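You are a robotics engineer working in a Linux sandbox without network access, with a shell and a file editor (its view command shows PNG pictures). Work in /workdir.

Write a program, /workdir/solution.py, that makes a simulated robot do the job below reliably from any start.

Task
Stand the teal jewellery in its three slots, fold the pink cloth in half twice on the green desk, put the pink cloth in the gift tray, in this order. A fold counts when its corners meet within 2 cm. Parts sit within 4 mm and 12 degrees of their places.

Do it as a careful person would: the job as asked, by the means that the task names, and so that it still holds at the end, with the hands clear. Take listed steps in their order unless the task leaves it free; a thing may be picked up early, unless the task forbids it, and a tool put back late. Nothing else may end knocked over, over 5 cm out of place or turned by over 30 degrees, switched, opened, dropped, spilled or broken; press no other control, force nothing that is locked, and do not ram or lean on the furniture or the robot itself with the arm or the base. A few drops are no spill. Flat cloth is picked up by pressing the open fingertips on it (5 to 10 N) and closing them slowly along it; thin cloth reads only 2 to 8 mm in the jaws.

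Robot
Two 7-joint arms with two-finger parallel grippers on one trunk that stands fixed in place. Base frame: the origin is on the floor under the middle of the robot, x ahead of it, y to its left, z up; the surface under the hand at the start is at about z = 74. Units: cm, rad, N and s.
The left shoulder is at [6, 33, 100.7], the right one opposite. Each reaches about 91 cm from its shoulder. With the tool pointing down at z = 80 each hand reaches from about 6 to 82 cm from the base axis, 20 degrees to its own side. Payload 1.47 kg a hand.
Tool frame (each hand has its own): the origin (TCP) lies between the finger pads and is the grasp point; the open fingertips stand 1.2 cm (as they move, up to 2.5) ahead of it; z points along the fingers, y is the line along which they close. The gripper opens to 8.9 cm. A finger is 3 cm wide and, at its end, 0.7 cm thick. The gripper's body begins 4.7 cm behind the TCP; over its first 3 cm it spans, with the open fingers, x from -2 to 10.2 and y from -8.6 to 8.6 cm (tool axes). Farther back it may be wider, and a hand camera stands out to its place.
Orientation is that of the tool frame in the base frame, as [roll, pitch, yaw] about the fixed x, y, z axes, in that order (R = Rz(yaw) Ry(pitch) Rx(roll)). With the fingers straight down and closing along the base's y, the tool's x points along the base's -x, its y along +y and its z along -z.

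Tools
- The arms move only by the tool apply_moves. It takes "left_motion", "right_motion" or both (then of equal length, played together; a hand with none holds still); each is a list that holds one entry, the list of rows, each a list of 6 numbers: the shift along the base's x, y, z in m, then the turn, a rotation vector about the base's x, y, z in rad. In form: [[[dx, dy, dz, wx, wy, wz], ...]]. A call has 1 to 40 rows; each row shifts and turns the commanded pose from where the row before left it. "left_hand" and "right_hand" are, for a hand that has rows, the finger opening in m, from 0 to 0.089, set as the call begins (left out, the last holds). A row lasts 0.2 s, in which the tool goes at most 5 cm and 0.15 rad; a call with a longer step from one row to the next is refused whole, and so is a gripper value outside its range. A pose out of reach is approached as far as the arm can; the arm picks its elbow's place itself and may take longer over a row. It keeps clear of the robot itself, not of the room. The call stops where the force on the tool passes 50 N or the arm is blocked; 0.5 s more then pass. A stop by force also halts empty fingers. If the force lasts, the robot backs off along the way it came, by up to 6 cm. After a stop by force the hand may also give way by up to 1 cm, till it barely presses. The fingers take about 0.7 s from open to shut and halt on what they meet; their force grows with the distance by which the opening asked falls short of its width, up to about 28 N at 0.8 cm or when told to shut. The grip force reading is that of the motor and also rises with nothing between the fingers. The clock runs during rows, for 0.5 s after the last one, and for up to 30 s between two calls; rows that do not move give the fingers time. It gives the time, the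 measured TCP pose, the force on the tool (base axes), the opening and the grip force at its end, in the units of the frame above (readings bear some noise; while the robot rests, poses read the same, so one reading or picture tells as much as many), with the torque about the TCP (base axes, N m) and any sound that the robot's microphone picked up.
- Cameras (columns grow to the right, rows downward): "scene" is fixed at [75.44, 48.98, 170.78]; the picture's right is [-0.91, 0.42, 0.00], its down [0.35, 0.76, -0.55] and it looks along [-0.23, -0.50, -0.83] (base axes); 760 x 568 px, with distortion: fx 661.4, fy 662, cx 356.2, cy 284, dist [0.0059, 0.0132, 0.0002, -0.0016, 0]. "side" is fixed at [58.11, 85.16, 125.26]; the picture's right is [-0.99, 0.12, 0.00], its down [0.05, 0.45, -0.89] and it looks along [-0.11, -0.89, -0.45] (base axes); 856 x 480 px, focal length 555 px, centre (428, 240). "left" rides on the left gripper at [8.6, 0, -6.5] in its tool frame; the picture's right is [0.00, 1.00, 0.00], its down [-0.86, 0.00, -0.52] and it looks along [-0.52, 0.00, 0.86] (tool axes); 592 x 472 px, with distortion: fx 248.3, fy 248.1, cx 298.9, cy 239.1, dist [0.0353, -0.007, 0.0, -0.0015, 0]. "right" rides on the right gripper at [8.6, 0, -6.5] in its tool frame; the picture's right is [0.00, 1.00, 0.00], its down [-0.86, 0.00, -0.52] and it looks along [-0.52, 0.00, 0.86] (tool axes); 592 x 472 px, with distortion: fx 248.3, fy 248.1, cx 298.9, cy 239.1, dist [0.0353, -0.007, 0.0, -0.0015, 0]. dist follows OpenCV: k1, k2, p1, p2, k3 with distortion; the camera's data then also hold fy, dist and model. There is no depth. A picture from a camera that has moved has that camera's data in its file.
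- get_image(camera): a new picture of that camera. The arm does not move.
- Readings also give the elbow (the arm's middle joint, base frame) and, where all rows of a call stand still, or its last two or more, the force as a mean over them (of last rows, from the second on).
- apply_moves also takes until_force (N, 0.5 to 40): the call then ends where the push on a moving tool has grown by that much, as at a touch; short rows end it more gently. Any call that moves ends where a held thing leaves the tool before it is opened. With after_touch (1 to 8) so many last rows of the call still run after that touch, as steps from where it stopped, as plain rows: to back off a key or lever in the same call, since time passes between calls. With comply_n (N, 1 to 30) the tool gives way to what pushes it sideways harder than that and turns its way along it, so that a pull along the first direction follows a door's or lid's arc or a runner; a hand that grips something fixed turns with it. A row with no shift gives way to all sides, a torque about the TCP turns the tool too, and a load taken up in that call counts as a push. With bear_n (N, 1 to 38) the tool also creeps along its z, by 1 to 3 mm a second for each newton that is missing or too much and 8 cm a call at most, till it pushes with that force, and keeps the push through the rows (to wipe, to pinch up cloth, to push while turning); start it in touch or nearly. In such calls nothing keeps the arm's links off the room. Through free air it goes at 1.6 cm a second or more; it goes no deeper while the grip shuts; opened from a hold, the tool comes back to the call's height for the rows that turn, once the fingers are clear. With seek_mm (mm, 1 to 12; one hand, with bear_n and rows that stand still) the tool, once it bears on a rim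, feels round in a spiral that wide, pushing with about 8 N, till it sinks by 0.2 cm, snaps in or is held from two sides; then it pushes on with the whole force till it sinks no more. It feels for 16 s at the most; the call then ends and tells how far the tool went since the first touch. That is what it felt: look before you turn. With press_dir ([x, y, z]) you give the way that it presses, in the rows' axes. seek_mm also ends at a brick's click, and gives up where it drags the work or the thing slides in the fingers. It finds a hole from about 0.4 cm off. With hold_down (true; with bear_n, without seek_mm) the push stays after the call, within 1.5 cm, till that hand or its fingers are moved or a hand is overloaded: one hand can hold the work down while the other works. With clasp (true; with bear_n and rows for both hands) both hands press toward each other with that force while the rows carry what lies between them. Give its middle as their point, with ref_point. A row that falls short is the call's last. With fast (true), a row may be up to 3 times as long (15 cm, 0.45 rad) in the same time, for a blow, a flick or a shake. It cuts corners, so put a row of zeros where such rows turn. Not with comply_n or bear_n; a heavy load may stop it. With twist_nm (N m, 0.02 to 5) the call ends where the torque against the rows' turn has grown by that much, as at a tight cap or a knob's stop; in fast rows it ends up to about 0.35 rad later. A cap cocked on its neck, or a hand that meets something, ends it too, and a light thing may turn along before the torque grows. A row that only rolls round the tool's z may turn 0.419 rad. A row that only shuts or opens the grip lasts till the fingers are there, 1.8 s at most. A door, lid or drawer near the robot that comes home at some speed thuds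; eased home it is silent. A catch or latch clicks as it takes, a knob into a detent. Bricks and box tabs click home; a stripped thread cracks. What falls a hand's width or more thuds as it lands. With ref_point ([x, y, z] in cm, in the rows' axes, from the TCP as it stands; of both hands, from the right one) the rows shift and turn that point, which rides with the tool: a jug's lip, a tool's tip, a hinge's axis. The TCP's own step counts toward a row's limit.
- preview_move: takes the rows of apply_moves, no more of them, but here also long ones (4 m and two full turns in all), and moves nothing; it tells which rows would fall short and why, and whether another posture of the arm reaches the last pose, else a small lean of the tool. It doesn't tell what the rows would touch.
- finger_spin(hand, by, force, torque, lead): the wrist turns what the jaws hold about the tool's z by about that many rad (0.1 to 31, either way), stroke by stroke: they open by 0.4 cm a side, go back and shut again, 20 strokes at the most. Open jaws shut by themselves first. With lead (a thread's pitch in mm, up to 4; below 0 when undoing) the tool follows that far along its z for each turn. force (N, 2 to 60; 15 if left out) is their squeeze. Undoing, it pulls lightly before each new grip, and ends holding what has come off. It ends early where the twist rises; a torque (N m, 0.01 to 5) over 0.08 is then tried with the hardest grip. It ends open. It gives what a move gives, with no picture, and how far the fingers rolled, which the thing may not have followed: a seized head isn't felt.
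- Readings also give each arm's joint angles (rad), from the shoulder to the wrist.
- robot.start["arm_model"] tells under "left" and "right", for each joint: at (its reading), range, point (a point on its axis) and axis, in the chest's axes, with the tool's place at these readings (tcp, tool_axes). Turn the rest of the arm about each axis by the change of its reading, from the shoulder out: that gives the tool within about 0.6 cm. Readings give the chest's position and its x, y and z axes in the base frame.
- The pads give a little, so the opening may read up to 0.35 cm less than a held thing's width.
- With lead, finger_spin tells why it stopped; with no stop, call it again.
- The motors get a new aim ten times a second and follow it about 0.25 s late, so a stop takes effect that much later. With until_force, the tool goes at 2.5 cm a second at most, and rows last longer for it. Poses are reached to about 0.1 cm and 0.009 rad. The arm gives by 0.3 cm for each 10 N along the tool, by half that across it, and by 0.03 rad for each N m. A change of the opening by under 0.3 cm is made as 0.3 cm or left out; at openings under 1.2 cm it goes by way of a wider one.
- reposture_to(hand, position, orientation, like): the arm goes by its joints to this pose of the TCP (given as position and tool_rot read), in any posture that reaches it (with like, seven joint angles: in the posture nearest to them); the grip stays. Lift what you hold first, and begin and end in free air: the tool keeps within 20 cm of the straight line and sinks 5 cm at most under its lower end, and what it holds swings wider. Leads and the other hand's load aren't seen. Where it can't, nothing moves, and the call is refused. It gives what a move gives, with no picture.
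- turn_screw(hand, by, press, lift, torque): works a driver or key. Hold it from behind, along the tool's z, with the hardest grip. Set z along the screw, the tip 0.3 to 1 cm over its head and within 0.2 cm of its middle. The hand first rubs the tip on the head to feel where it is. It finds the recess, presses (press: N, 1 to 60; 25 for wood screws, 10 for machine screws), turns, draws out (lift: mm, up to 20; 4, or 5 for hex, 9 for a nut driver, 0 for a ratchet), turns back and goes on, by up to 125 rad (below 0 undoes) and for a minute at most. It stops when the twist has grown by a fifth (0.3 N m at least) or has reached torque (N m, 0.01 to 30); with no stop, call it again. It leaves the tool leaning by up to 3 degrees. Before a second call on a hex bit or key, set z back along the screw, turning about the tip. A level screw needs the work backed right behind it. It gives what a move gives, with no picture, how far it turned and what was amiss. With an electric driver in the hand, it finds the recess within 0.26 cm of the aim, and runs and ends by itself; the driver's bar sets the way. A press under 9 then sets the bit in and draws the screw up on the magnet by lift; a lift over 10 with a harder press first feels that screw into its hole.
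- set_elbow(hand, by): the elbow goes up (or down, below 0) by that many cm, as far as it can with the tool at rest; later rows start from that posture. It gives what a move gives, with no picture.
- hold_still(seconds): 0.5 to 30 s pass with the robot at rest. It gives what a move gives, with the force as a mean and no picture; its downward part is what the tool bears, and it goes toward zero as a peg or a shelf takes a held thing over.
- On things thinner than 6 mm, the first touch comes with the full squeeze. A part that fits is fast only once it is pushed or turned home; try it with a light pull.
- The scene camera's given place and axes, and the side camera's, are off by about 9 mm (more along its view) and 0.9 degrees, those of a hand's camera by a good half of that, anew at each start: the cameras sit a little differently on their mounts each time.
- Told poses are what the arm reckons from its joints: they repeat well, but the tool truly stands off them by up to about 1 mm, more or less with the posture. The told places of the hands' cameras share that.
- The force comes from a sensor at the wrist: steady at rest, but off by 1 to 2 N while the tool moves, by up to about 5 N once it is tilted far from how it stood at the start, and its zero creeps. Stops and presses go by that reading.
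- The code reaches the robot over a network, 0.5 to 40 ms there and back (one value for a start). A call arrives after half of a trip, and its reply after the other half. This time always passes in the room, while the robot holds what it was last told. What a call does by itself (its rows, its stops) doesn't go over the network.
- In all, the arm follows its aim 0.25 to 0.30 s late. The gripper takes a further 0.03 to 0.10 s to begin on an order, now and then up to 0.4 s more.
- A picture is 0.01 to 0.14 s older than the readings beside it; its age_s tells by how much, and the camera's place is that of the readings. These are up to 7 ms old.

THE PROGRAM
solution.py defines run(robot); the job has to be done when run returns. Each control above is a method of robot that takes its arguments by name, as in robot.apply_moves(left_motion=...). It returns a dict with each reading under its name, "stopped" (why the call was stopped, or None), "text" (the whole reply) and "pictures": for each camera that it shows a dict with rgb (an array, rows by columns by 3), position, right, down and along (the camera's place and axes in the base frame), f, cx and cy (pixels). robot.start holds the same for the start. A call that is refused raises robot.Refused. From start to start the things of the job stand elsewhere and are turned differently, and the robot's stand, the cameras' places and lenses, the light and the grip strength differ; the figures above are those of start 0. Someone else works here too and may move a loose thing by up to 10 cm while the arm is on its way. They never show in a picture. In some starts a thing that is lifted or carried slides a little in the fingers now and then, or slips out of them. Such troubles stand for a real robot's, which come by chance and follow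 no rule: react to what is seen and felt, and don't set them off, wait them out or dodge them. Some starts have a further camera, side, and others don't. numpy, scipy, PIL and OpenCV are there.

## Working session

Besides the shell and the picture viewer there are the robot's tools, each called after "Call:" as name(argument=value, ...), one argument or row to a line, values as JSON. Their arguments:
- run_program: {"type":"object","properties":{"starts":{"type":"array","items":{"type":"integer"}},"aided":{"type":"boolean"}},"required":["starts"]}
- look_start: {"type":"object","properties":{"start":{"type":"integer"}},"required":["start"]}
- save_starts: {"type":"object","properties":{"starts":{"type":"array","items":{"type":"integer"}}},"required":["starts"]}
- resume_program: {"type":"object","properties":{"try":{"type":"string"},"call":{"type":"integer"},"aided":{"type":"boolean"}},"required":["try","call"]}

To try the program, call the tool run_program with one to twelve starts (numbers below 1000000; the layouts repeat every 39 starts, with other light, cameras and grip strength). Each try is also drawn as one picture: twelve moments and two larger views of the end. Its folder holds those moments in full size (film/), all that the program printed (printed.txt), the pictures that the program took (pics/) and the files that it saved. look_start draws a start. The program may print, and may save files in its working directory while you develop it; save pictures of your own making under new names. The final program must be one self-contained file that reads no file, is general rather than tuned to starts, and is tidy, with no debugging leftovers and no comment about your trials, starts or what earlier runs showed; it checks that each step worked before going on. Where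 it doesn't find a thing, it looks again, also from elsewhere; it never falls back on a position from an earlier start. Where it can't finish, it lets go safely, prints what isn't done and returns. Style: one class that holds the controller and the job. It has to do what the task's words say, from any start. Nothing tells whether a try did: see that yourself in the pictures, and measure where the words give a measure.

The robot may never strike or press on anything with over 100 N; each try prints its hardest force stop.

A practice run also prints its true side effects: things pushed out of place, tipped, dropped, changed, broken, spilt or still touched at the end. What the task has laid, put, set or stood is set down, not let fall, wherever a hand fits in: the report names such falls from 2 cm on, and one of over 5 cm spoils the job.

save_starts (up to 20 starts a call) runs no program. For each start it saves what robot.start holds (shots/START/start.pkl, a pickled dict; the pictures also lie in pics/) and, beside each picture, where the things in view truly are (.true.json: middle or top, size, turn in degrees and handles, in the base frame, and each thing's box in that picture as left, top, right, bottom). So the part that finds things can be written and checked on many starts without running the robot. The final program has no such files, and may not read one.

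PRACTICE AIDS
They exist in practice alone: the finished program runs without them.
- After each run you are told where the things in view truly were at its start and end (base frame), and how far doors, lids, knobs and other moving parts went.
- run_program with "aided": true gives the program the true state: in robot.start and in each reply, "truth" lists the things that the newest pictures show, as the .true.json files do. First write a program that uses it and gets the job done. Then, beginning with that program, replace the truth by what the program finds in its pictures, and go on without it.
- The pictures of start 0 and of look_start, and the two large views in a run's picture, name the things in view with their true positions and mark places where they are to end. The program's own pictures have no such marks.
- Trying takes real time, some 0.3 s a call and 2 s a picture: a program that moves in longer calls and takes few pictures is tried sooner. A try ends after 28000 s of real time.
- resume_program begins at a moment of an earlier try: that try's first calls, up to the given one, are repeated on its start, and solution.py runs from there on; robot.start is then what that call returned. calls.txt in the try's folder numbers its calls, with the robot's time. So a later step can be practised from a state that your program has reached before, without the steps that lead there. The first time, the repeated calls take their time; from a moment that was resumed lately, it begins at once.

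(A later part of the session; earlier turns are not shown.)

View /workdir/view/a.png

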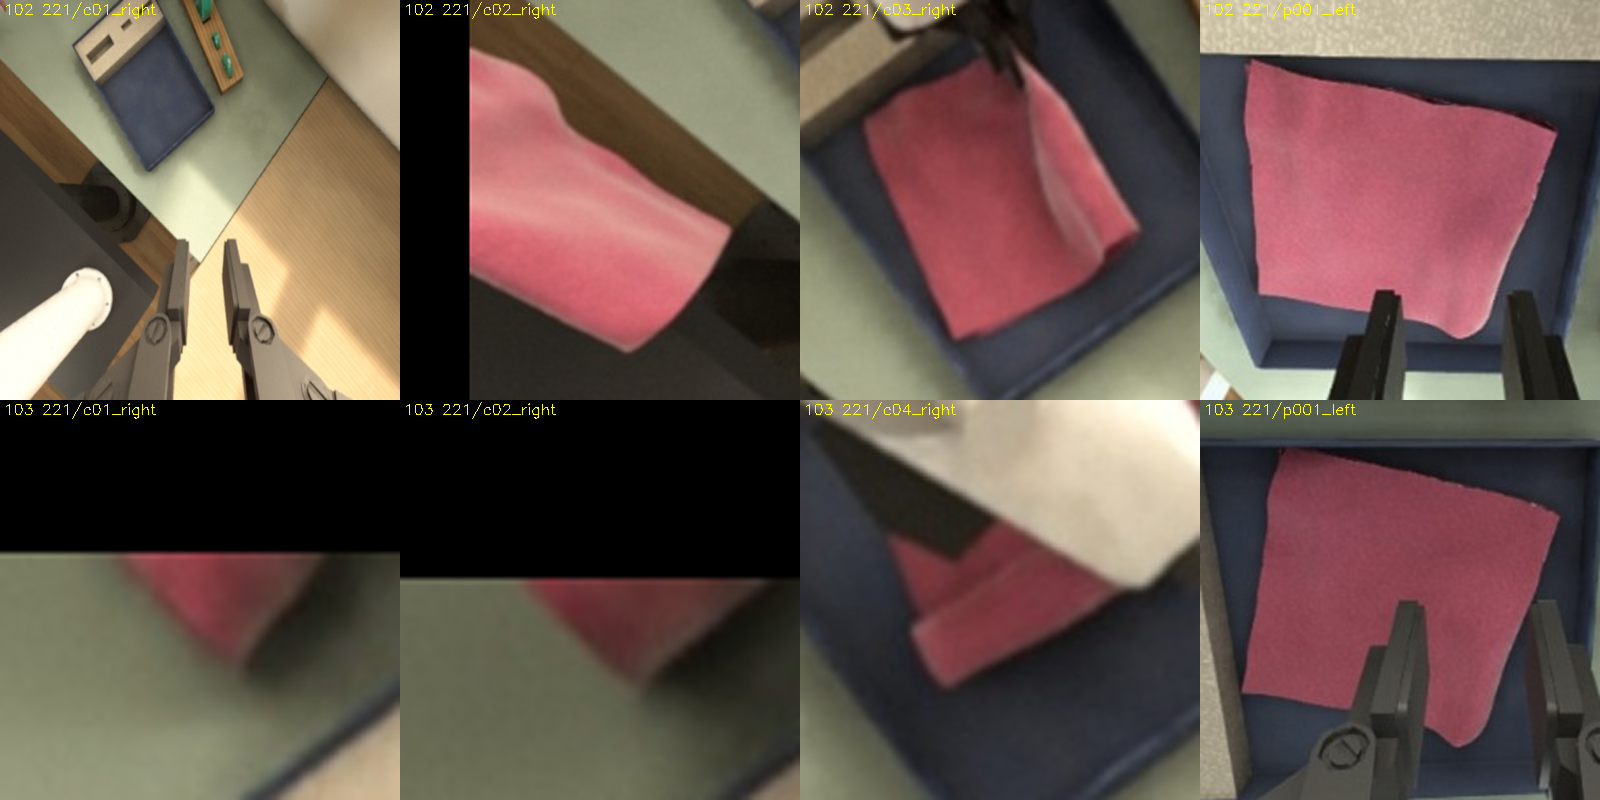

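```bash
cd /workdir/dev; ls; wc -l part_*.py; cat part_cloth.py
```

```text
__pycache__
arms.pkl
ba022.pkl
build.py
cam.py
colstat.py
crop.py
hang.py
jaws.py
job.py
kin.py
lib.py
m.py
montage.py
off.py
old_cloth_033.py
old_cloth_058.py
old_cloth_060.py
old_cloth_062.py
old_cloth_075.py
old_cloth_079.py
old_cloth_090.py
part_cloth.py
part_debug.py
part_head.py
part_jewel.py
part_motion.py
part_tail.py
part_vision.py
peeks.py
pk.py
pk2.py
reach.py
rows.py
seg.py
snaps.py
t10.py
t2.py
t3.py
t4.py
t5.py
t6.py
t7.py
t8.py
t9.py
t_ba.py
t_crop.py
t_dry.py
t_f1.py
t_f2.py
t_feat.py
t_fit.py
t_fit2.py
t_fold.py
t_geo.py
t_match.py
t_mesh.py
t_occ.py
t_out.py
t_pack.py
t_pairs.py
t_pairs2.py
t_plan.py
t_plan2.py
t_tips.py
t_why.py
top.py
tops.py
truth.py
variants.json
vis.py
x1.py
x10.py
x11.py
x12.py
x13.py
x14.py
x15.py
x16.py
x17.py
x18.py
x19.py
x2.py
x20.py
x21.py
x22.py
x23.py
x24.py
x25.py
x26.py
x27.py
x28.py
x3.py
x4.py
x5.py
x6.py
x7.py
x8.py
x9.py
  508 part_cloth.py
   84 part_debug.py
  177 part_head.py
  443 part_jewel.py
  144 part_motion.py
   35 part_tail.py
  244 part_vision.py
 1635 total

    # -------------------------------------------------------- seeing the cloth

    def free_from(self):
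        """The y from which on the hands are clear of the things on the desk and of the robot's right shoulder."""
        taken = [place(self.pose[name], np.array([(-x, y, 0), (x, y, 0), (x, -y, 0), (-x, -y, 0)]))[:, 1].max()
                 for name, (x, y) in (("tray", TRAY_HALF), ("rest", REST_HALF))]
        taken += [centre[1] + PIECES[name]["radius"] * abs(axis[0]) + 8 for name, centre, axis in self.others(None)]
        return max(*taken, -22, 14 - self.pose["desk"][0] + DESK_HALF[0])

    def bench(self):
        """The middle of the front edge of the desk's free part."""
        desk = self.pose["desk"]
        return np.array([desk[0] - DESK_HALF[0], min(self.free_from() + 22, desk[1] + DESK_HALF[1] - 17), DESK_Z])

    def cloth_outline(self, views, z=DESK_Z + 0.2):
        """The outline of the cloth as all the views show it, as evenly spaced points going anticlockwise, or None."""
        desk, cell = self.pose["desk"], 0.125
        low, high = desk[:2] - DESK_HALF - 4, desk[:2] + DESK_HALF + 4
        pink, other = False, False
        for view in views:
            _, here, free = self.from_above(view, low, high, cell, z, "pink", "free")
            pink, other = pink | here & free, other | ~here & free
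        contours = cv2.findContours(grow(grow(pink & ~other, 3), -3).astype(np.uint8), cv2.RETR_EXTERNAL,
                                    cv2.CHAIN_APPROX_NONE)[0]
        contour = max(contours, key=cv2.contourArea, default=None)
        if contour is None or cv2.contourArea(contour) * cell ** 2 < 30:
            return None
        points = gaussian_filter1d(low + contour[:, 0, ::-1] * cell, 1.5, axis=0, mode="wrap")
        way = np.r_[0, np.cumsum(np.linalg.norm(np.diff(points, axis=0), axis=1))]
        even = np.arange(0, way[-1], 0.2)
        return np.c_[np.interp(even, way, points[:, 0]), np.interp(even, way, points[:, 1]), np.full(len(even), z)]

    def look_at_cloth(self):
        """The cloth's outline, looked for on the free part of the desk first."""
        if self.now["clock"] > PATIENCE:
            raise RuntimeError("the cloth does not come out neat")
        bench = self.bench()
        for left, right in ((14, -14), (14, -40), (26, -55)):
            goals = {hand: (bench + [10, aside, 31], tool(0, np.radians(29))) for hand, aside in zip(SIDE, (left, right))}
            self.travel(goals, width=0)
            for hand in SIDE:
                if self.twisted(hand):
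                    self.unwind(hand, *goals[hand])
            outline = self.cloth_outline([self.picture(hand) for hand in SIDE])
            if outline is not None and outline[:, 1].mean() > bench[1] + right - 12:
                return outline
        raise RuntimeError("the cloth was not found")

    @staticmethod
    def tips(outline):
        """Where an outline juts out, each with the direction inward and how much it looks like a corner of the cloth."""
        def bend(points):
            before, after = (heading((np.roll(outline, by, 0) - outline).T) for by in (points, -points))
            return (before - after) % (2 * np.pi), after

        (angles, onward), (fine, _) = bend(14), bend(5)
        merits = np.linalg.norm(outline - outline.mean(0), axis=1) / 5 - 1.7 * fine
        return [dict(point=outline[i], along=0.2 * i, merit=merits[i], inward=unit(onward[i] + angles[i] / 2))
                for i in np.flatnonzero((angles == minimum_filter1d(angles, 21, mode="wrap")) & (angles < 2.4))]

    @staticmethod
    def quadrangle(outline):
        """The corners at which the four sides of an outline would meet, anticlockwise from the near left one."""
        corners = np.c_[cv2.boxPoints(cv2.minAreaRect(np.float32(outline[:, :2]))), np.full(4, DESK_Z)]
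        corners = corners[np.argsort((heading((corners - corners.mean(0)).T) - np.pi / 2) % (2 * np.pi))]
        for _ in range(2):
            lines = []
            for start, end in zip(corners, np.roll(corners, -1, 0)):
                along, inward, _ = unplace((*start[:2], heading(end - start)), outline).T
                length = np.linalg.norm(end - start)
                side = (abs(along - length / 2) < 0.4 * length) & (inward < np.ptp(inward) / 4)
                points = outline[side] if side.sum() > 5 else np.array([start, end])
                dx, dy, x, y = cv2.fitLine(np.float32(points[:, :2]), cv2.DIST_L12, 0, 0.01, 0.01).ravel()
                lines.append(np.cross([x, y, 1], [x + dx, y + dy, 1]))
            meetings = np.cross(np.roll(lines, 1, 0), lines)
            corners[:, :2] = meetings[:, :2] / meetings[:, 2:]
        return corners

    def measure(self, outline, folds):
        """How much longer the outline's sides are than with so many folds, and how blunt its corners are."""
        corners = self.quadrangle(outline)
        excess = np.linalg.norm(np.roll(corners, -1, 0) - corners, axis=1) - np.tile(FOLDED[folds], 2)
        return excess, np.linalg.norm(corners[:, None] - outline, axis=2).min(1)

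    def neat(self, outline, folds):
        """Whether an outline is that of the cloth lying flat, folded so many times with its corners together."""
        excess, blunt = self.measure(outline, folds)
        self.note("NEAT", folds, excess, blunt)
        return excess.min() > -1.6 and excess.max() < 1.6 and blunt.max() < (1.25 if folds == 0 else 1.8)

    # -------------------------------------------------------- holding the cloth

    def leaning(self, hand, point, facing, toward=None, swing=0 * UP, most=70):
        """The tool pose with its fingertips at a point and swung as wished, leaning on `toward` as its reach asks."""
        toward = bearing(hand, point) if toward is None else toward
        swings = (swing + tilt * unit(toward) for tilt in np.radians(range(0, most + 1, 5)))
        options = (tool(facing, np.linalg.norm(swing), heading(swing)) for swing in swings)
        axes = max(options, key=lambda axes: min(self.spare(hand, point - TIP * axes[:, 2], axes, 4), 2.5))
        return point - TIP * axes[:, 2], axes

    def unhindered(self, position, axes, opening):
        """Whether the hand, with its fingertips on the cloth, is over the desk and clear of what stands there."""
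        tips = position + np.array([(x, y * opening / 2, TIP) for x in (-FINGER, FINGER) for y in (-1, 0, 1)]) @ axes.T
        body = position + hull(opening) @ axes.T
        return (self.on_desk(tips, 0.3).all() and (tips[:, 2] - self.ground(None, tips, 1.3)).min() > -1
                and (body[:, 2] - self.ground(None, body, 3)).min() > 0.5)

    def plan_pinch(self, hand, point, facing, lean=0, freedom=(0, 20, -20, 40, -40, 60, -60)):
        """A tool pose that pinches a point with both fingers alike, facing as nearly as it can as wished, or None."""
        point = at(point, self.ground(None, point[None])[0])
        for facing in facing + np.radians(freedom):
            toward = facing if np.cos(facing - bearing(hand, point)) > 0 else facing + np.pi
            pose = tips_on(point, self.leaning(hand, point, facing, toward, lean * unit(facing), 35)[1])
            if self.spare(hand, *pose, 5) > 0.8 and self.unhindered(*pose, 5):
                return pose
        return None

    def fingertips(self, hand):
        return self.position(hand) + TIP * self.axes(hand)[:, 2]

    def holding(self, hands=SIDE):
        return [hand for hand in hands if 0.11 < self.opening(hand) < 1.8]

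    def press(self, poses, push):
        """Lower the fingertips onto the cloth and bear on it; the options that keep the push up."""
        self.move({hand: [(p + (tip_at(self.opening(hand)) - TIP + 0.3) * UP, axes)] for hand, (p, axes) in poses.items()},
                  step=0.5, until_force=3)
        pressing = dict(bear_n=push, press_dir=[0, 0, -1])
        self.grip(poses, None, **pressing)
        return pressing

    def hover(self, poses, *heights):
        """Bring the hands down through heights above tool poses; true if they get there."""
        self.move({hand: [(p + height * UP, axes) for height in heights] for hand, (p, axes) in poses.items()}, step=2)
        return all(self.arrived(hand, p + heights[-1] * UP, 0.8) for hand, (p, _) in poses.items())

    @staticmethod
    def outward(places):
        """For each hand the level direction away from the other one, if there is another."""
        middle = np.mean(list(places.values()), 0)
        return {hand: (len(places) - 1) * unit(heading(point - middle)) for hand, point in places.items()}

    def pinch(self, poses, opening, push, gather=0, narrow=0):
        """Press the open fingertips on the cloth, shut them along it and lift a little; the hands that hold it.

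        Two hands first slide toward each other by `gather`, which leaves cloth for their inner fingers to take up.
        From the opening `narrow` on, the fingers shut clear of the desk, on the faces of the ridge they have raised.
        """
        outward = self.outward({hand: p for hand, (p, _) in poses.items()})
        self.travel({hand: (p + 9 * UP + 4 * outward[hand], axes) for hand, (p, axes) in poses.items()}, width=opening)
        if self.hover(poses, 5, 1.2):
            pressing = self.press(poses, push)
            if gather:
                self.move({hand: [(self.position(hand) - gather * outward[hand], None)] for hand in poses},
                          step=0.7, **pressing)
            self.grip(poses, narrow, rows=1, **pressing)
            self.note("shut", *map(self.opening, poses))
            if narrow:
                self.peek()
                if self.V['up']:
                    self.move({hand: [(self.position(hand) + self.V['up'] * UP, None)] for hand in poses})
                    self.grip(poses, 0, rows=1)
                else:
                    self.grip(poses, None, **dict(pressing, bear_n=1))
                    self.grip(poses, 0, rows=1)
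                self.peek()
        self.move({hand: [(at(self.position(hand) - 0.4 * (not narrow) * outward[hand], p[2] + 2.5), None)]
                   for hand, (p, _) in poses.items()}, step=0.8)
        return [hand for hand in self.holding(poses) if self.opening(hand) > 0.17 or narrow]

    def withdraw(self, hands):
        """Let go of the cloth and lift the hands away from it and from each other."""
        if self.holding(hands):
            self.grip(hands, 4.4, rows=2)
        outward = self.outward({hand: self.position(hand) for hand in hands})
        self.move({hand: [(self.position(hand) + 4 * UP, None), (self.position(hand) + 9 * UP + 5 * way, None)]
                   for hand, way in outward.items()}, step=2.5)

    def smooth_out(self, poses, outward):
        """Bear on the cloth and slide each hand's outer finger along it, which draws ridges flat."""
        pressing = self.press(poses, 4)
        drifts = {hand: 2.4 * np.sign(axes[:, 1] @ outward[hand]) * axes[:, 1] for hand, (_, axes) in poses.items()}
        self.move({hand: [(self.position(hand) + at(drift, 0), None)] for hand, drift in drifts.items()},
                  step=0.8, width=5, **pressing)

    def carry(self, path, grips, **options):
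        """Move the hands' middle through points, each hand at its (offset, facing); true if they keep the cloth."""
        self.move({hand: [self.leaning(hand, point + offset, facing) for point in path]
                   for hand, (offset, facing) in grips.items()}, **options)
        return self.holding(grips) == list(grips)

    def pair_paths(self, stations, trail=0, slack=0):
        """Tool paths that carry both hands as one to the first station (middle, way ahead), and on through the rest."""
        left, right = (self.fingertips(hand) for hand in SIDE)
        middle, ahead = (left + right) / 2, wrap(heading(left - right) - np.pi / 2)
        first = zip(np.linspace(at(middle, stations[0][0][2]), stations[0][0], 9), np.linspace(ahead, stations[0][1], 9))
        stations, paths = [*first, *stations[1:]], {hand: [] for hand in SIDE}
        for hand in SIDE:
            swing, facing = swing_and_facing(self.axes(hand))
            offset = (self.fingertips(hand) - middle) * (1 - slack / np.linalg.norm(left - right))
            for k, (point, way) in enumerate(stations):
                turned = turn(UP * (way - ahead))
                lean = turned @ np.cross(UP, swing) - trail * min(k / 8, 1) * unit(way)
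                paths[hand].append(self.leaning(hand, point + turned @ offset, facing + way - ahead, swing=lean))
        return {hand: path[:9] for hand, path in paths.items()}, {hand: path[9:] for hand, path in paths.items()}

    # ------------------------------------------------------ spreading the cloth

    def plan_pair(self, spots):
        """Poses that pinch two spots, with the hands turned and leaning so that they clear each other, or None."""
        grips = [(0, 0), (30, 0), (-30, 0), (60, 0), (90, 0), (-60, 0), (-90, 0), (70, -20), (90, -20)]
        line = heading(spots["left"] - spots["right"])
        ahead = wrap(line - np.pi / 2)
        if abs(ahead) > (1.65 if np.linalg.norm(spots["left"] - spots["right"]) > 20.5 else 0.95):
            return None
        options = [[(rank, pose) for rank, (outward, lean) in enumerate(np.radians(grips))
                    for pose in [self.plan_pinch(hand, spots[hand], ahead + SIDE[hand] * outward, lean, [0])] if pose]
                   for hand in SIDE]
        across = np.array([unit(line + aside) for aside in np.radians([-60, -30, 0, 30, 60])]).T
        for pair in sorted(product(*options), key=lambda pair: pair[0][0] + pair[1][0]):
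            left, right = ((position + hull(4.4) @ axes.T) @ across for _, (position, axes) in pair)
            if (left.min(0) - right.max(0)).max() > (2 if abs(ahead) < 0.95 else 5):
                return {hand: pose for hand, (_, pose) in zip(SIDE, pair)}
        return None
< truncated lines 334-364 >
...aise RuntimeError("the cloth is out of reach")

    def lay_out(self, grips, path, end):
        """Draw the hanging cloth along a path, then down to `end`, and smooth it out there."""
        ends = ({hand: self.plan_pinch(hand, end - [back, aside, 0] + narrow * offset, facing)
                 for hand, (offset, facing) in grips.items()}
                for narrow in (1, 0.8) for back in range(0, 15, 2) for aside in (0, 2, -2))
        poses = next((poses for poses in ends if None not in poses.values()), None)
        if poses is None:
            self.carry([self.bench() + [15, 0, 30], self.bench() + [15, 0, 2]], grips, step=2.5)
            return
        end = np.mean([at(p + TIP * axes[:, 2], DESK_Z) for p, axes in poses.values()], 0)
        if self.carry(path[:1], grips, step=2.5):
            self.call("hold_still", seconds=0.5)
            self.peek()
            back = unit(heading(path[-1] - end))
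            if self.carry([*path[1:], end + 3 * back + 2.5 * UP], grips, step=2):
                self.hover(poses, 1.2)
                self.smooth_out(poses, {hand: offset - 12 * back for hand, (offset, _) in grips.items()})

    def spread_by_one(self, hand):
        """Let the cloth hang from one hand and lay it out across the free part of the desk."""
        bench, other = self.bench(), "left" if hand == "right" else "right"
        self.shift(other, 8 * self.outward({each: self.position(each) for each in SIDE})[other], width=3)
        self.travel({other: (HOME[other] + [0, 8 * SIDE[other], 0], tool(0))})
        start = at((min(bench[0] + 37, 79), bench[1] + 2 + 12 * SIDE[hand]), DESK_Z)
        end = at((max(bench[0] + 6, 36), bench[1] - 14 * SIDE[hand]), DESK_Z)
        grips = {hand: (0 * UP, swing_and_facing(self.axes(hand))[1])}
        if self.carry([at(self.fingertips(hand), DESK_Z + height) for height in (15, 40)], grips, step=3):
            self.lay_out(grips, [start + gone * (end - start) + height * UP
                                 for gone, height in ((0, 39), (0.15, 22), (0.5, 7))], end)

    def spread_by_two(self, middle, length):
        """Lift the cloth in both hands, pull it taut between them and lay it out; `length` of it hangs below them.

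        Cloth that trails behind the hands is drawn over the desk's front edge, which combs its hem straight.
        Cloth that trails beyond them is drawn toward the robot, gently enough for the hem to land unrolled.
        """
        left, right = (self.fingertips(hand) for hand in SIDE)
        bench, span = self.bench(), np.linalg.norm(left - right)
        if np.cross(left - right, middle - right)[2] > 0:
            high, *path, end = bench + np.array([(10, 0, length + 4), (-1.5, 0, length + 1), (-1.5, 0, 13), (10, 0, 9),
                                                 (length + 4.5, 0, 0)])
        else:
            start, end = (at((x, bench[1]), DESK_Z) for x in (min(bench[0] + 41, 87), max(bench[0] + 4.5, 31)))
            high = bench + [25, 0, 31]
            path = start + np.array([(0, 0, 26), (0, 0, 23.3), (-8, 0, 21.4), (-15, 0, 19.5), (-21, 0, 15.5)])
        self.move(self.pair_paths([(high, 0)], slack=np.clip(span - 19, 0, 2.5))[0], step=3)
        if len(self.holding()) < 2:
            return
        slack = self.move({hand: [(self.position(hand) + [0, SIDE[hand] * (40 - span) / 2, 0], None)] for hand in SIDE},
                          step=0.25, until_force=2.5)
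        span = (self.fingertips("left") - self.fingertips("right"))[1] - 0.8
        self.note("span", span, self.force("left"), self.force("right"))
        if slack or span < 14.5:
            self.grip([min(SIDE, key=self.opening)], 3)
        if len(self.holding()) == 2:
            self.lay_out({hand: (np.array([0, SIDE[hand] * span / 2, 0]), swing_and_facing(self.axes(hand))[1])
                          for hand in SIDE}, path, end)

    def spread(self, outline, held=(), stalls=0):
        """Take the cloth by its likeliest corners, or if stuck by one, and lay it out anew; where it was let go.

        The narrower the pinch, the likelier it takes only one of several layers.
        """
        shown = self.shown(outline)
        inset, opening = 3.4 if shown > 0.6 else 2.4, 4.6 if shown > 0.85 else 4 - 0.35 * min(stalls, 2)
        stuck = stalls % 5 == 4 and shown < 0.6
        poses = not stuck and self.choose_pair(outline, held, inset) or self.choose_spot(outline)
        self.go_home(*(hand for hand in SIDE if hand not in poses))
        span = np.linalg.norm(np.ptp([position for position, _ in poses.values()], axis=0))
        self.note("opening", opening)
        hands = self.pinch(poses, opening, 8, 2 * (span > 21 and shown > 0.6))
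        for hand, (position, axes) in poses.items():
            if hand not in hands:
                self.pinch({hand: (position + 0.8 * unit(heading(outline.mean(0) - position)), axes)}, 4.6, 12)
        if self.holding(poses) == list(poses):
            if len(poses) == 2:
                self.spread_by_two(outline.mean(0), 30 - inset)
            if len(self.holding(poses)) == 1:
                self.spread_by_one(*self.holding(poses))
        held = [at(self.fingertips(hand), DESK_Z) for hand in poses]
        self.withdraw(list(poses))
        return held

    def mend(self, outline, blunt):
        """Roll out the corners that are turned under, by pressing their arches down and inward."""
        corners = self.quadrangle(outline)
        for corner, lacking in zip(corners, blunt):
            inward = unit(heading(corners.mean(0) - corner))
            for hand in sorted(SIDE, key=lambda hand: np.linalg.norm(corner - SHOULDER[hand])) * int(lacking > 1.1):
                facing = nearest_facing(inward, bearing(hand, corner))
                pose = self.plan_pinch(hand, corner + (lacking + 1.5) * inward, facing)
                if pose:
                    self.go_home(*(other for other in SIDE if other != hand))
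                    path = [(pose[0] - back * inward + height * UP, pose[1])
                            for back, height in ((3, 7), (3, 2.4), (1.8, 1.6), (0.8, 1.1), (0, 0.4))]
                    self.travel({hand: path[0]}, width=0.3)
                    self.go(hand, *path[1:], step=1)
                    self.peek()
                    self.smooth_out({hand: pose}, {hand: -inward})
                    self.withdraw([hand])
                    break

    @staticmethod
    def shown(outline):
        return cv2.contourArea(np.float32(outline[:, :2])) / CLOTH ** 2

    def flatten(self, outline):
        """Lay the cloth out over and over till it lies open and flat; its outline."""
        held, best, stalls, mended = [], 0, 0, False
        while not self.neat(outline, 0):
            shown, (excess, blunt) = self.shown(outline), self.measure(outline, 0)
            mended = not mended and shown > 0.92 and excess.min() > -2.2 and 1.1 < blunt.max() < 2.6
            if mended:
                self.note("mend", blunt)
                self.mend(outline, blunt)
            else:
                stalls = 0 if shown > best + 0.07 or shown < best - 0.3 else stalls + 1
                held, best = self.spread(outline, held, stalls), best if stalls else shown
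            outline = self.look_at_cloth()
        return outline

    # -------------------------------------------------------- folding the cloth

    def draw_down(self, approach, paths, way, beyond):
        """Bring the hanging cloth into place, draw it down along tool paths, let go and brush its crease flat."""
        self.move(approach, step=2.5)
        self.call("hold_still", seconds=0.5)
        self.peek()
        self.move(paths, step=1.8)
        self.peek()
        self.grip(paths, 2.3)
        self.move({hand: [(self.position(hand) + beyond * unit(way) + step, None)
                          for step in (0, 5 * UP, [0, 6 * SIDE[hand] * (len(paths) - 1), 12])] for hand in paths}, step=1.8)

    def plan_across(self, corners, grips):
        """Poses that pinch the middles of the left and right sides, with each hand at its (inset, facing, lean), or None."""
        ends = dict(left=(corners[0] + corners[3]) / 2, right=(corners[1] + corners[2]) / 2)
        line = unit(heading(ends["left"] - ends["right"]))
        poses = {hand: self.plan_pinch(hand, ends[hand] - SIDE[hand] * inset * line, heading(facing * line), lean,
                                       (0, 10, -10, 20, -20)) for hand, (inset, facing, lean) in zip(SIDE, grips)}
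        return None if None in poses.values() else poses

    def first_fold(self, corners):
        """Lift the cloth by the middles of two hems, turn it a quarter and draw it down to the right, doubled."""
        poses = self.plan_across(corners, [(2.3, 1, 0), (2.3, 1, 0)])
        if poses and self.pinch(poses, self.V['w1'], 8, narrow=self.V['n1']) == list(SIDE):
            end, way = at((self.bench()[0] + 17, self.free_from() + 9), DESK_Z), -np.pi / 2
            stations = [(end + [0, left, height], way)
                        for left, height in ((26, 15.3), (17, 11.8), (12, 8.3), (4, 2), (0, 1.2))]
            self.draw_down(*self.pair_paths(stations, np.radians(25), self.V['s1']), way, 4)
        elif poses:
            self.withdraw(SIDE)
        return bool(poses)

    def second_fold(self, corners):
        """Lift the strip by the middles of its long sides and draw it over the desk's front edge, doubled."""
        poses = (self.plan_across(corners, [(2.4, 1, 0), (2, -1, -0.37)])
                 or self.plan_across(corners, [(2.4, 1, -0.37), (2, -1, 0)]))
        if poses and self.pinch(poses, self.V['w2'], 8, narrow=self.V['n2']) == list(SIDE):
            edge = at((self.bench()[0], self.free_from() + 13), DESK_Z)
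            stations = [(edge + [ahead, 0, height], 0)
                        for ahead, height in ((-6, 15.5), (-4, 8), (3, 6), (11, max(3, self.V['low'] + 0.7)), (17, self.V['low']))]
            self.draw_down(*self.pair_paths(stations, self.V['t2'], self.V['s2']), 0, self.V['b2'])
        elif poses:
            self.withdraw(SIDE)
        return bool(poses)

    def tamp(self, start, end):
        """Press a crease sharp with the shut fingertips, bit by bit; the cloth lies to the left of the line."""
        along = unit(heading(end - start))
        inward, count = np.cross(UP, along), round(np.linalg.norm(end - start) / 2.9)
        facing, path = nearest_facing(inward, bearing("right", start)), []
        for point in np.linspace(start + 1.4 * along, end - 1.4 * along, count) + inward:
            position, axes = tips_on(at(point, DESK_Z), self.leaning("right", point, facing, heading(along), most=40)[1])
            path += [(position + back * inward + height * UP, axes) for back, height in ((1.2, 2.8), (0, 0.1), (0, 0.1), (0, 2.8))]
        self.go_home("left")
        self.travel({"right": (path[0][0] + 3 * UP, path[0][1])}, width=0)
        self.go("right", *path, (path[-1][0] + 5 * UP, None), step=1.5)

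    def plan_packing(self):
        """The best tool path that lands the cloth beside the tray and draws it over the rim, and the way that it goes."""
        tray, plans = self.pose["tray"], []
        for way, across, trail in product(tray[2] + [0, np.pi], (np.pi / 2, -np.pi / 2), np.radians(self.V['trails'])):
            axes, frame = tool(way + across, trail, way + np.pi), (*place(tray, COMPARTMENT)[:2], way)
            path = [(place(frame, (gone, 0, COMPARTMENT[2] + height)) - TIP * axes[:, 2], axes)
                    for gone, height in self.V[self.V['pk']]]
            spare = min(self.spare("right", *pose, 2.3) for pose in path)
            landing = self.ground(None, place(frame, np.mgrid[-22:-11:2, -7:8:2, 0:1].reshape(3, -1).T))
            plans.append((min(spare, 1) - abs(trail - 0.4) - (landing > DESK_Z).any() + np.cos(way) / 10, path, way))
        self.note("plan", max(p[0] for p in plans))
        return max(plans, key=lambda plan: plan[0])[1:]

    def pack(self, corners):
        """Lift the folded cloth by its last crease and draw it into the compartment; false if out of reach.

        Only the tip where the creases cross stands up to be taken, so the jaws work their way on from there.
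        """
        V, ahead = self.V, heading(corners[2:].mean(0) - corners[:2].mean(0))
        poses = [self.plan_pinch("right", place((*corners[2, :2], ahead), (-V['gx'], along, DESK_Z)), ahead + np.pi / 2, 0, [0])
                 for along in V['gy']]
        if None in poses or self.ground(None, corners).max() > DESK_Z:
            return False
        self.go_home("left")
        self.locate("tray", "right")
        self.travel({"right": (poses[0][0] + 7 * UP, poses[0][1])}, width=V['pw'])
        for k, pose in enumerate(poses):
            if k:
                self.grip(["right"], V['pw'], rows=1)
            self.hover({"right": pose}, V['pu'], V['ph'])
            if k == len(poses) - 1: self.peek()
            self.grip(["right"], 0, rows=1)
            self.note("ridge", self.opening("right"))
            self.peek()
        if self.holding(["right"]):
            here, body, (path, way) = self.position("right"), -unit(ahead), self.plan_packing()
            approach = [(here + 1 * body + 4 * UP, None), (here + 4 * body + 9 * UP, None), (at(here + 8 * body, DESK_Z + 26), None),
                        (at(path[0][0], DESK_Z + 26), path[0][1]), path[0]]
            self.draw_down({"right": approach}, {"right": path[1:]}, way, self.V['tb'])
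        return True

    def packed(self):
        """Look whether the cloth lies folded in the tray's compartment."""
        self.grip(["right"], OPEN, rows=1)
        self.locate("tray", "right")
        target, views = place(self.pose["tray"], COMPARTMENT), []
        for facing in (-0.9, 0.9):
            self.travel({"right": self.viewpoint("right", target, bearing("right", target) + facing, 22)})
            views.append(self.picture("right"))
        outline = self.cloth_outline(views, COMPARTMENT[2] + 0.3)
        if outline is None:
            return False
        inside = np.abs(unplace(self.pose["tray"], outline) - COMPARTMENT)[:, :2].max() < 10.1
        return self.neat(outline, 2) and inside

    def fold_and_pack(self):
        """Go from stage to stage, each time looking at the result, and start over where it is not neat."""
        folds = 0
        while not self.done["put the cloth in the tray"]:
            outline = self.look_at_cloth()
            folds = next((count for count in range(folds, 0, -1) if self.neat(outline, count)), 0)
            self.done["fold the cloth twice"] = folds == 2
            if folds == 0:
                outline = self.flatten(outline)
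            if not (self.first_fold, self.second_fold, self.pack)[folds](self.quadrangle(outline)):
                self.spread(outline)
                folds = 0
            elif folds < 2:
                folds += 1
            else:
                self.done["put the cloth in the tray"] = self.packed()
```

```bash
cd /workdir/dev; cat part_head.py | head -120; cat x28.py; cat variants.json | head -c 1500
```

```text
"""Stand the jewellery in its slots, fold the cloth twice and lay it in the gift tray.

Lengths are in cm and angles in rad, in the base frame unless said otherwise.
The pose of a thing on the desk is (x, y, yaw).
"""
from itertools import permutations, product

import cv2
import numpy as np
from scipy.ndimage import gaussian_filter1d, minimum_filter1d
from scipy.optimize import least_squares
from scipy.spatial.transform import Rotation

UP = np.array([0.0, 0.0, 1.0])
PATIENCE = 5400  # seconds after which the cloth is given up

# The robot.
SIDE = {"left": 1, "right": -1}
SHOULDER = {"left": np.array([6, 33, 100.7]), "right": np.array([6, -33, 100.7])}
HOME = {"left": np.array([34, 40, 104.0]), "right": np.array([34, -38, 104.0])}
OPEN = 8.9
WRIST = 24.7  # from the wrist to the TCP
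TIP = 2.5  # from the TCP to the tips of nearly shut fingers
FINGER = 1.5  # half of a finger's width
HAND_HULL = np.array(
    [(11.3, y, z) for y in (-2, 2) for z in (-10.3, -6.3)]
    + [(-5.5, y, z) for y in (-3, 3) for z in (-13, -8)]
    + [(5.3 * np.cos(a), 5.3 * np.sin(a), z) for a in np.arange(8) * np.pi / 4 for z in (-10, -14, -18, -22)]
)
KNUCKLES = np.array([(x, y, z) for x in (-2, 2) for y in (-1, 1) for z in (-3.5, -7.7)])
MOUNT_SPREAD = np.array([0.35, 0.35, 0.7, 0.006, 0.006, 0.006])

# The things, each in its own frame but with heights above the floor.
DESK_Z, REST_Z, INSERT_Z, RIM_Z = 74.0, 76.0, 76.42, 76.8
DESK_HALF, REST_HALF, TRAY_HALF = (25.0, 44.7), (10.5, 3.0), (10.3, 14.0)
SLOT_Y = 9.95
COMPARTMENT = (0, -3.7, 74.4)  # the middle of the tray's free floor
CLOTH = 29.2  # the side of the square cloth
FOLDED = CLOTH / np.array([(1, 1), (2, 1), (2, 2)])  # its width and depth after so many folds
PIECES = {
    "pendant": dict(radius=2.0, width=0.7, stand=(7.4, 0, 76.7), slot=7.38, slot_half=(1.98, 0.41)),
    "ring": dict(radius=1.3, width=1.0, stand=(2.1, 0, 76.5), slot=2.08, slot_half=(1.29, 0.56)),
    "bangle": dict(radius=3.8, width=2.0, stand=(-5.3, 0, 78.2), slot=-5.52, slot_half=(3.35, 1.06)),
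}

# Where the fingertips can take hold of a thing: its thickness there, then points with the tool's facing.
HOLDS = {
    "rest": (6.0, [((x, 0, 74.4), flip) for x in (0, 3, -3, 5.5, -5.5) for flip in (0, np.pi)]),
    "tray": (0.4, [((x, y, 75.0), facing + flip) for flip in (0, np.pi)
                   for x, y, facing in ((10.1, -4, np.pi / 2), (-10.1, -4, np.pi / 2), (0, -13.8, 0))]),
}

# Outlines: centre, half size, height of a side seen from without and from within, colour step inward.
REDDER, BLUER, DARKER = np.array([1, -1, 0]), np.array([0, -1, 1]), -np.ones(3) / 3
OUTLINES = {
    "desk": [((0, 0), DESK_HALF, None, DESK_Z, -REDDER)],
    "rest": [((0, 0), REST_HALF, DESK_Z + 0.1, REST_Z, REDDER)],
    "tray": [((0, 0), TRAY_HALF, DESK_Z + 0.15, RIM_Z, BLUER)]
    + [((p["slot"], SLOT_Y), p["slot_half"], INSERT_Z, INSERT_Z, DARKER) for p in PIECES.values()],
}

# Looks from above: the height of the plane, then patches of centre, half size and colour.
GREEN = (150, 155, 136)
LOOKS = {
    "rest": (75.5, [((0, 0), (12.5, 5), GREEN), ((0, 0), REST_HALF, (185, 148, 100))]),
    "tray": (INSERT_Z, [((0, 0), (12, 15.7), GREEN), ((0, 0), TRAY_HALF, (78, 85, 105)),
                        ((0, SLOT_Y), (9.9, 3.7), (205, 192, 170))]
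             + [((p["slot"], SLOT_Y), p["slot_half"], (120, 110, 98)) for p in PIECES.values()]),
}


def unit(angle):
    return np.array([np.cos(angle), np.sin(angle), 0.0])


def heading(vector):
    return np.arctan2(vector[1], vector[0])


def wrap(angle):
    return (angle + np.pi) % (2 * np.pi) - np.pi


def turn(rotvec):
    return Rotation.from_rotvec(rotvec).as_matrix()


def at(point, z):
    return np.array([point[0], point[1], z], float)


def place(pose, points):
    """From a thing's frame to the base frame."""
    return np.asarray(points, float) @ turn(UP * pose[2]).T + at(pose, 0)


def unplace(pose, points):
    """From the base frame to a thing's frame."""
    return (np.asarray(points, float) - at(pose, 0)) @ turn(UP * pose[2])


def nearest_facing(axis, facing):
    """The facing next to the given one at which the fingers close along the axis."""
    return facing + wrap(2 * (heading(axis) + np.pi / 2 - facing)) / 2


def gap_to_box(pose, half, points):
    """Level distance from points to the rectangle of that pose and half size."""
    return np.linalg.norm(np.maximum(np.abs(unplace(pose, points)[..., :2]) - half, 0), axis=-1)


def tool(facing, tilt=0.0, toward=None):
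    """Tool axes with the camera on the side `facing` and the fingers swung by `tilt` in the direction `toward`."""
    swing = np.cross(unit(facing if toward is None else toward), UP) * tilt
    return turn(swing) @ turn(UP * facing) @ np.diag([1.0, -1, -1])


def tip_at(opening):
    """From the TCP to the fingertips, which swing back as they open."""
    return np.sqrt(5.5 ** 2 - (opening / 2 - 0.85) ** 2) - 3
def rel(j, ahead=0):
    C = j.corners(); D = (C - C.mean(0)) @ turn(UP * ahead)
    return f"{D[:, :2].round(1).tolist()} z {np.round(C[:, 2] - 74, 1)} max {max(j.gaps())} top {j.T['pink cloth']['top_z'] - 74:.1f}"
def MAIN(j):
    v = j.variant(); j.restore(v['run']); j.V = dict(j.V, **v); h = 'left'
    print({k: x for k, x in v.items() if k not in ('run', 'top')}); j.peeks = v.get('cam', 'right')
    j.grip(['right'], 2.3); j.go('right', (j.position('right') + [0, -3, 5], None)); j.travel({'right': (np.array([38, -45, 108.]), tool(0.7, 0.5))})
    across = swing_and_facing(j.axes(h))[1]; way = 0; print(j.fingertips(h), across)
    for leg in v['legs']:
        path = []
        for x, y, z, way, trail, lean in leg:
            way = np.radians(way); swing = -np.radians(trail) * unit(way) - np.radians(lean) * unit(way + np.pi / 2)
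            path.append(j.leaning(h, np.array([x, y, 74 + z]), way + across, swing=swing + 1e-6 * UP))
        j.go(h, *path, step=v.get('step', 1.8)); j.peek(); print('  ', rel(j, way), j.opening(h), j.force(h))
    j.grip([h], 3); j.shift(h, 9 * UP); j.picture(h); print('P', rel(j, way))
[]
```

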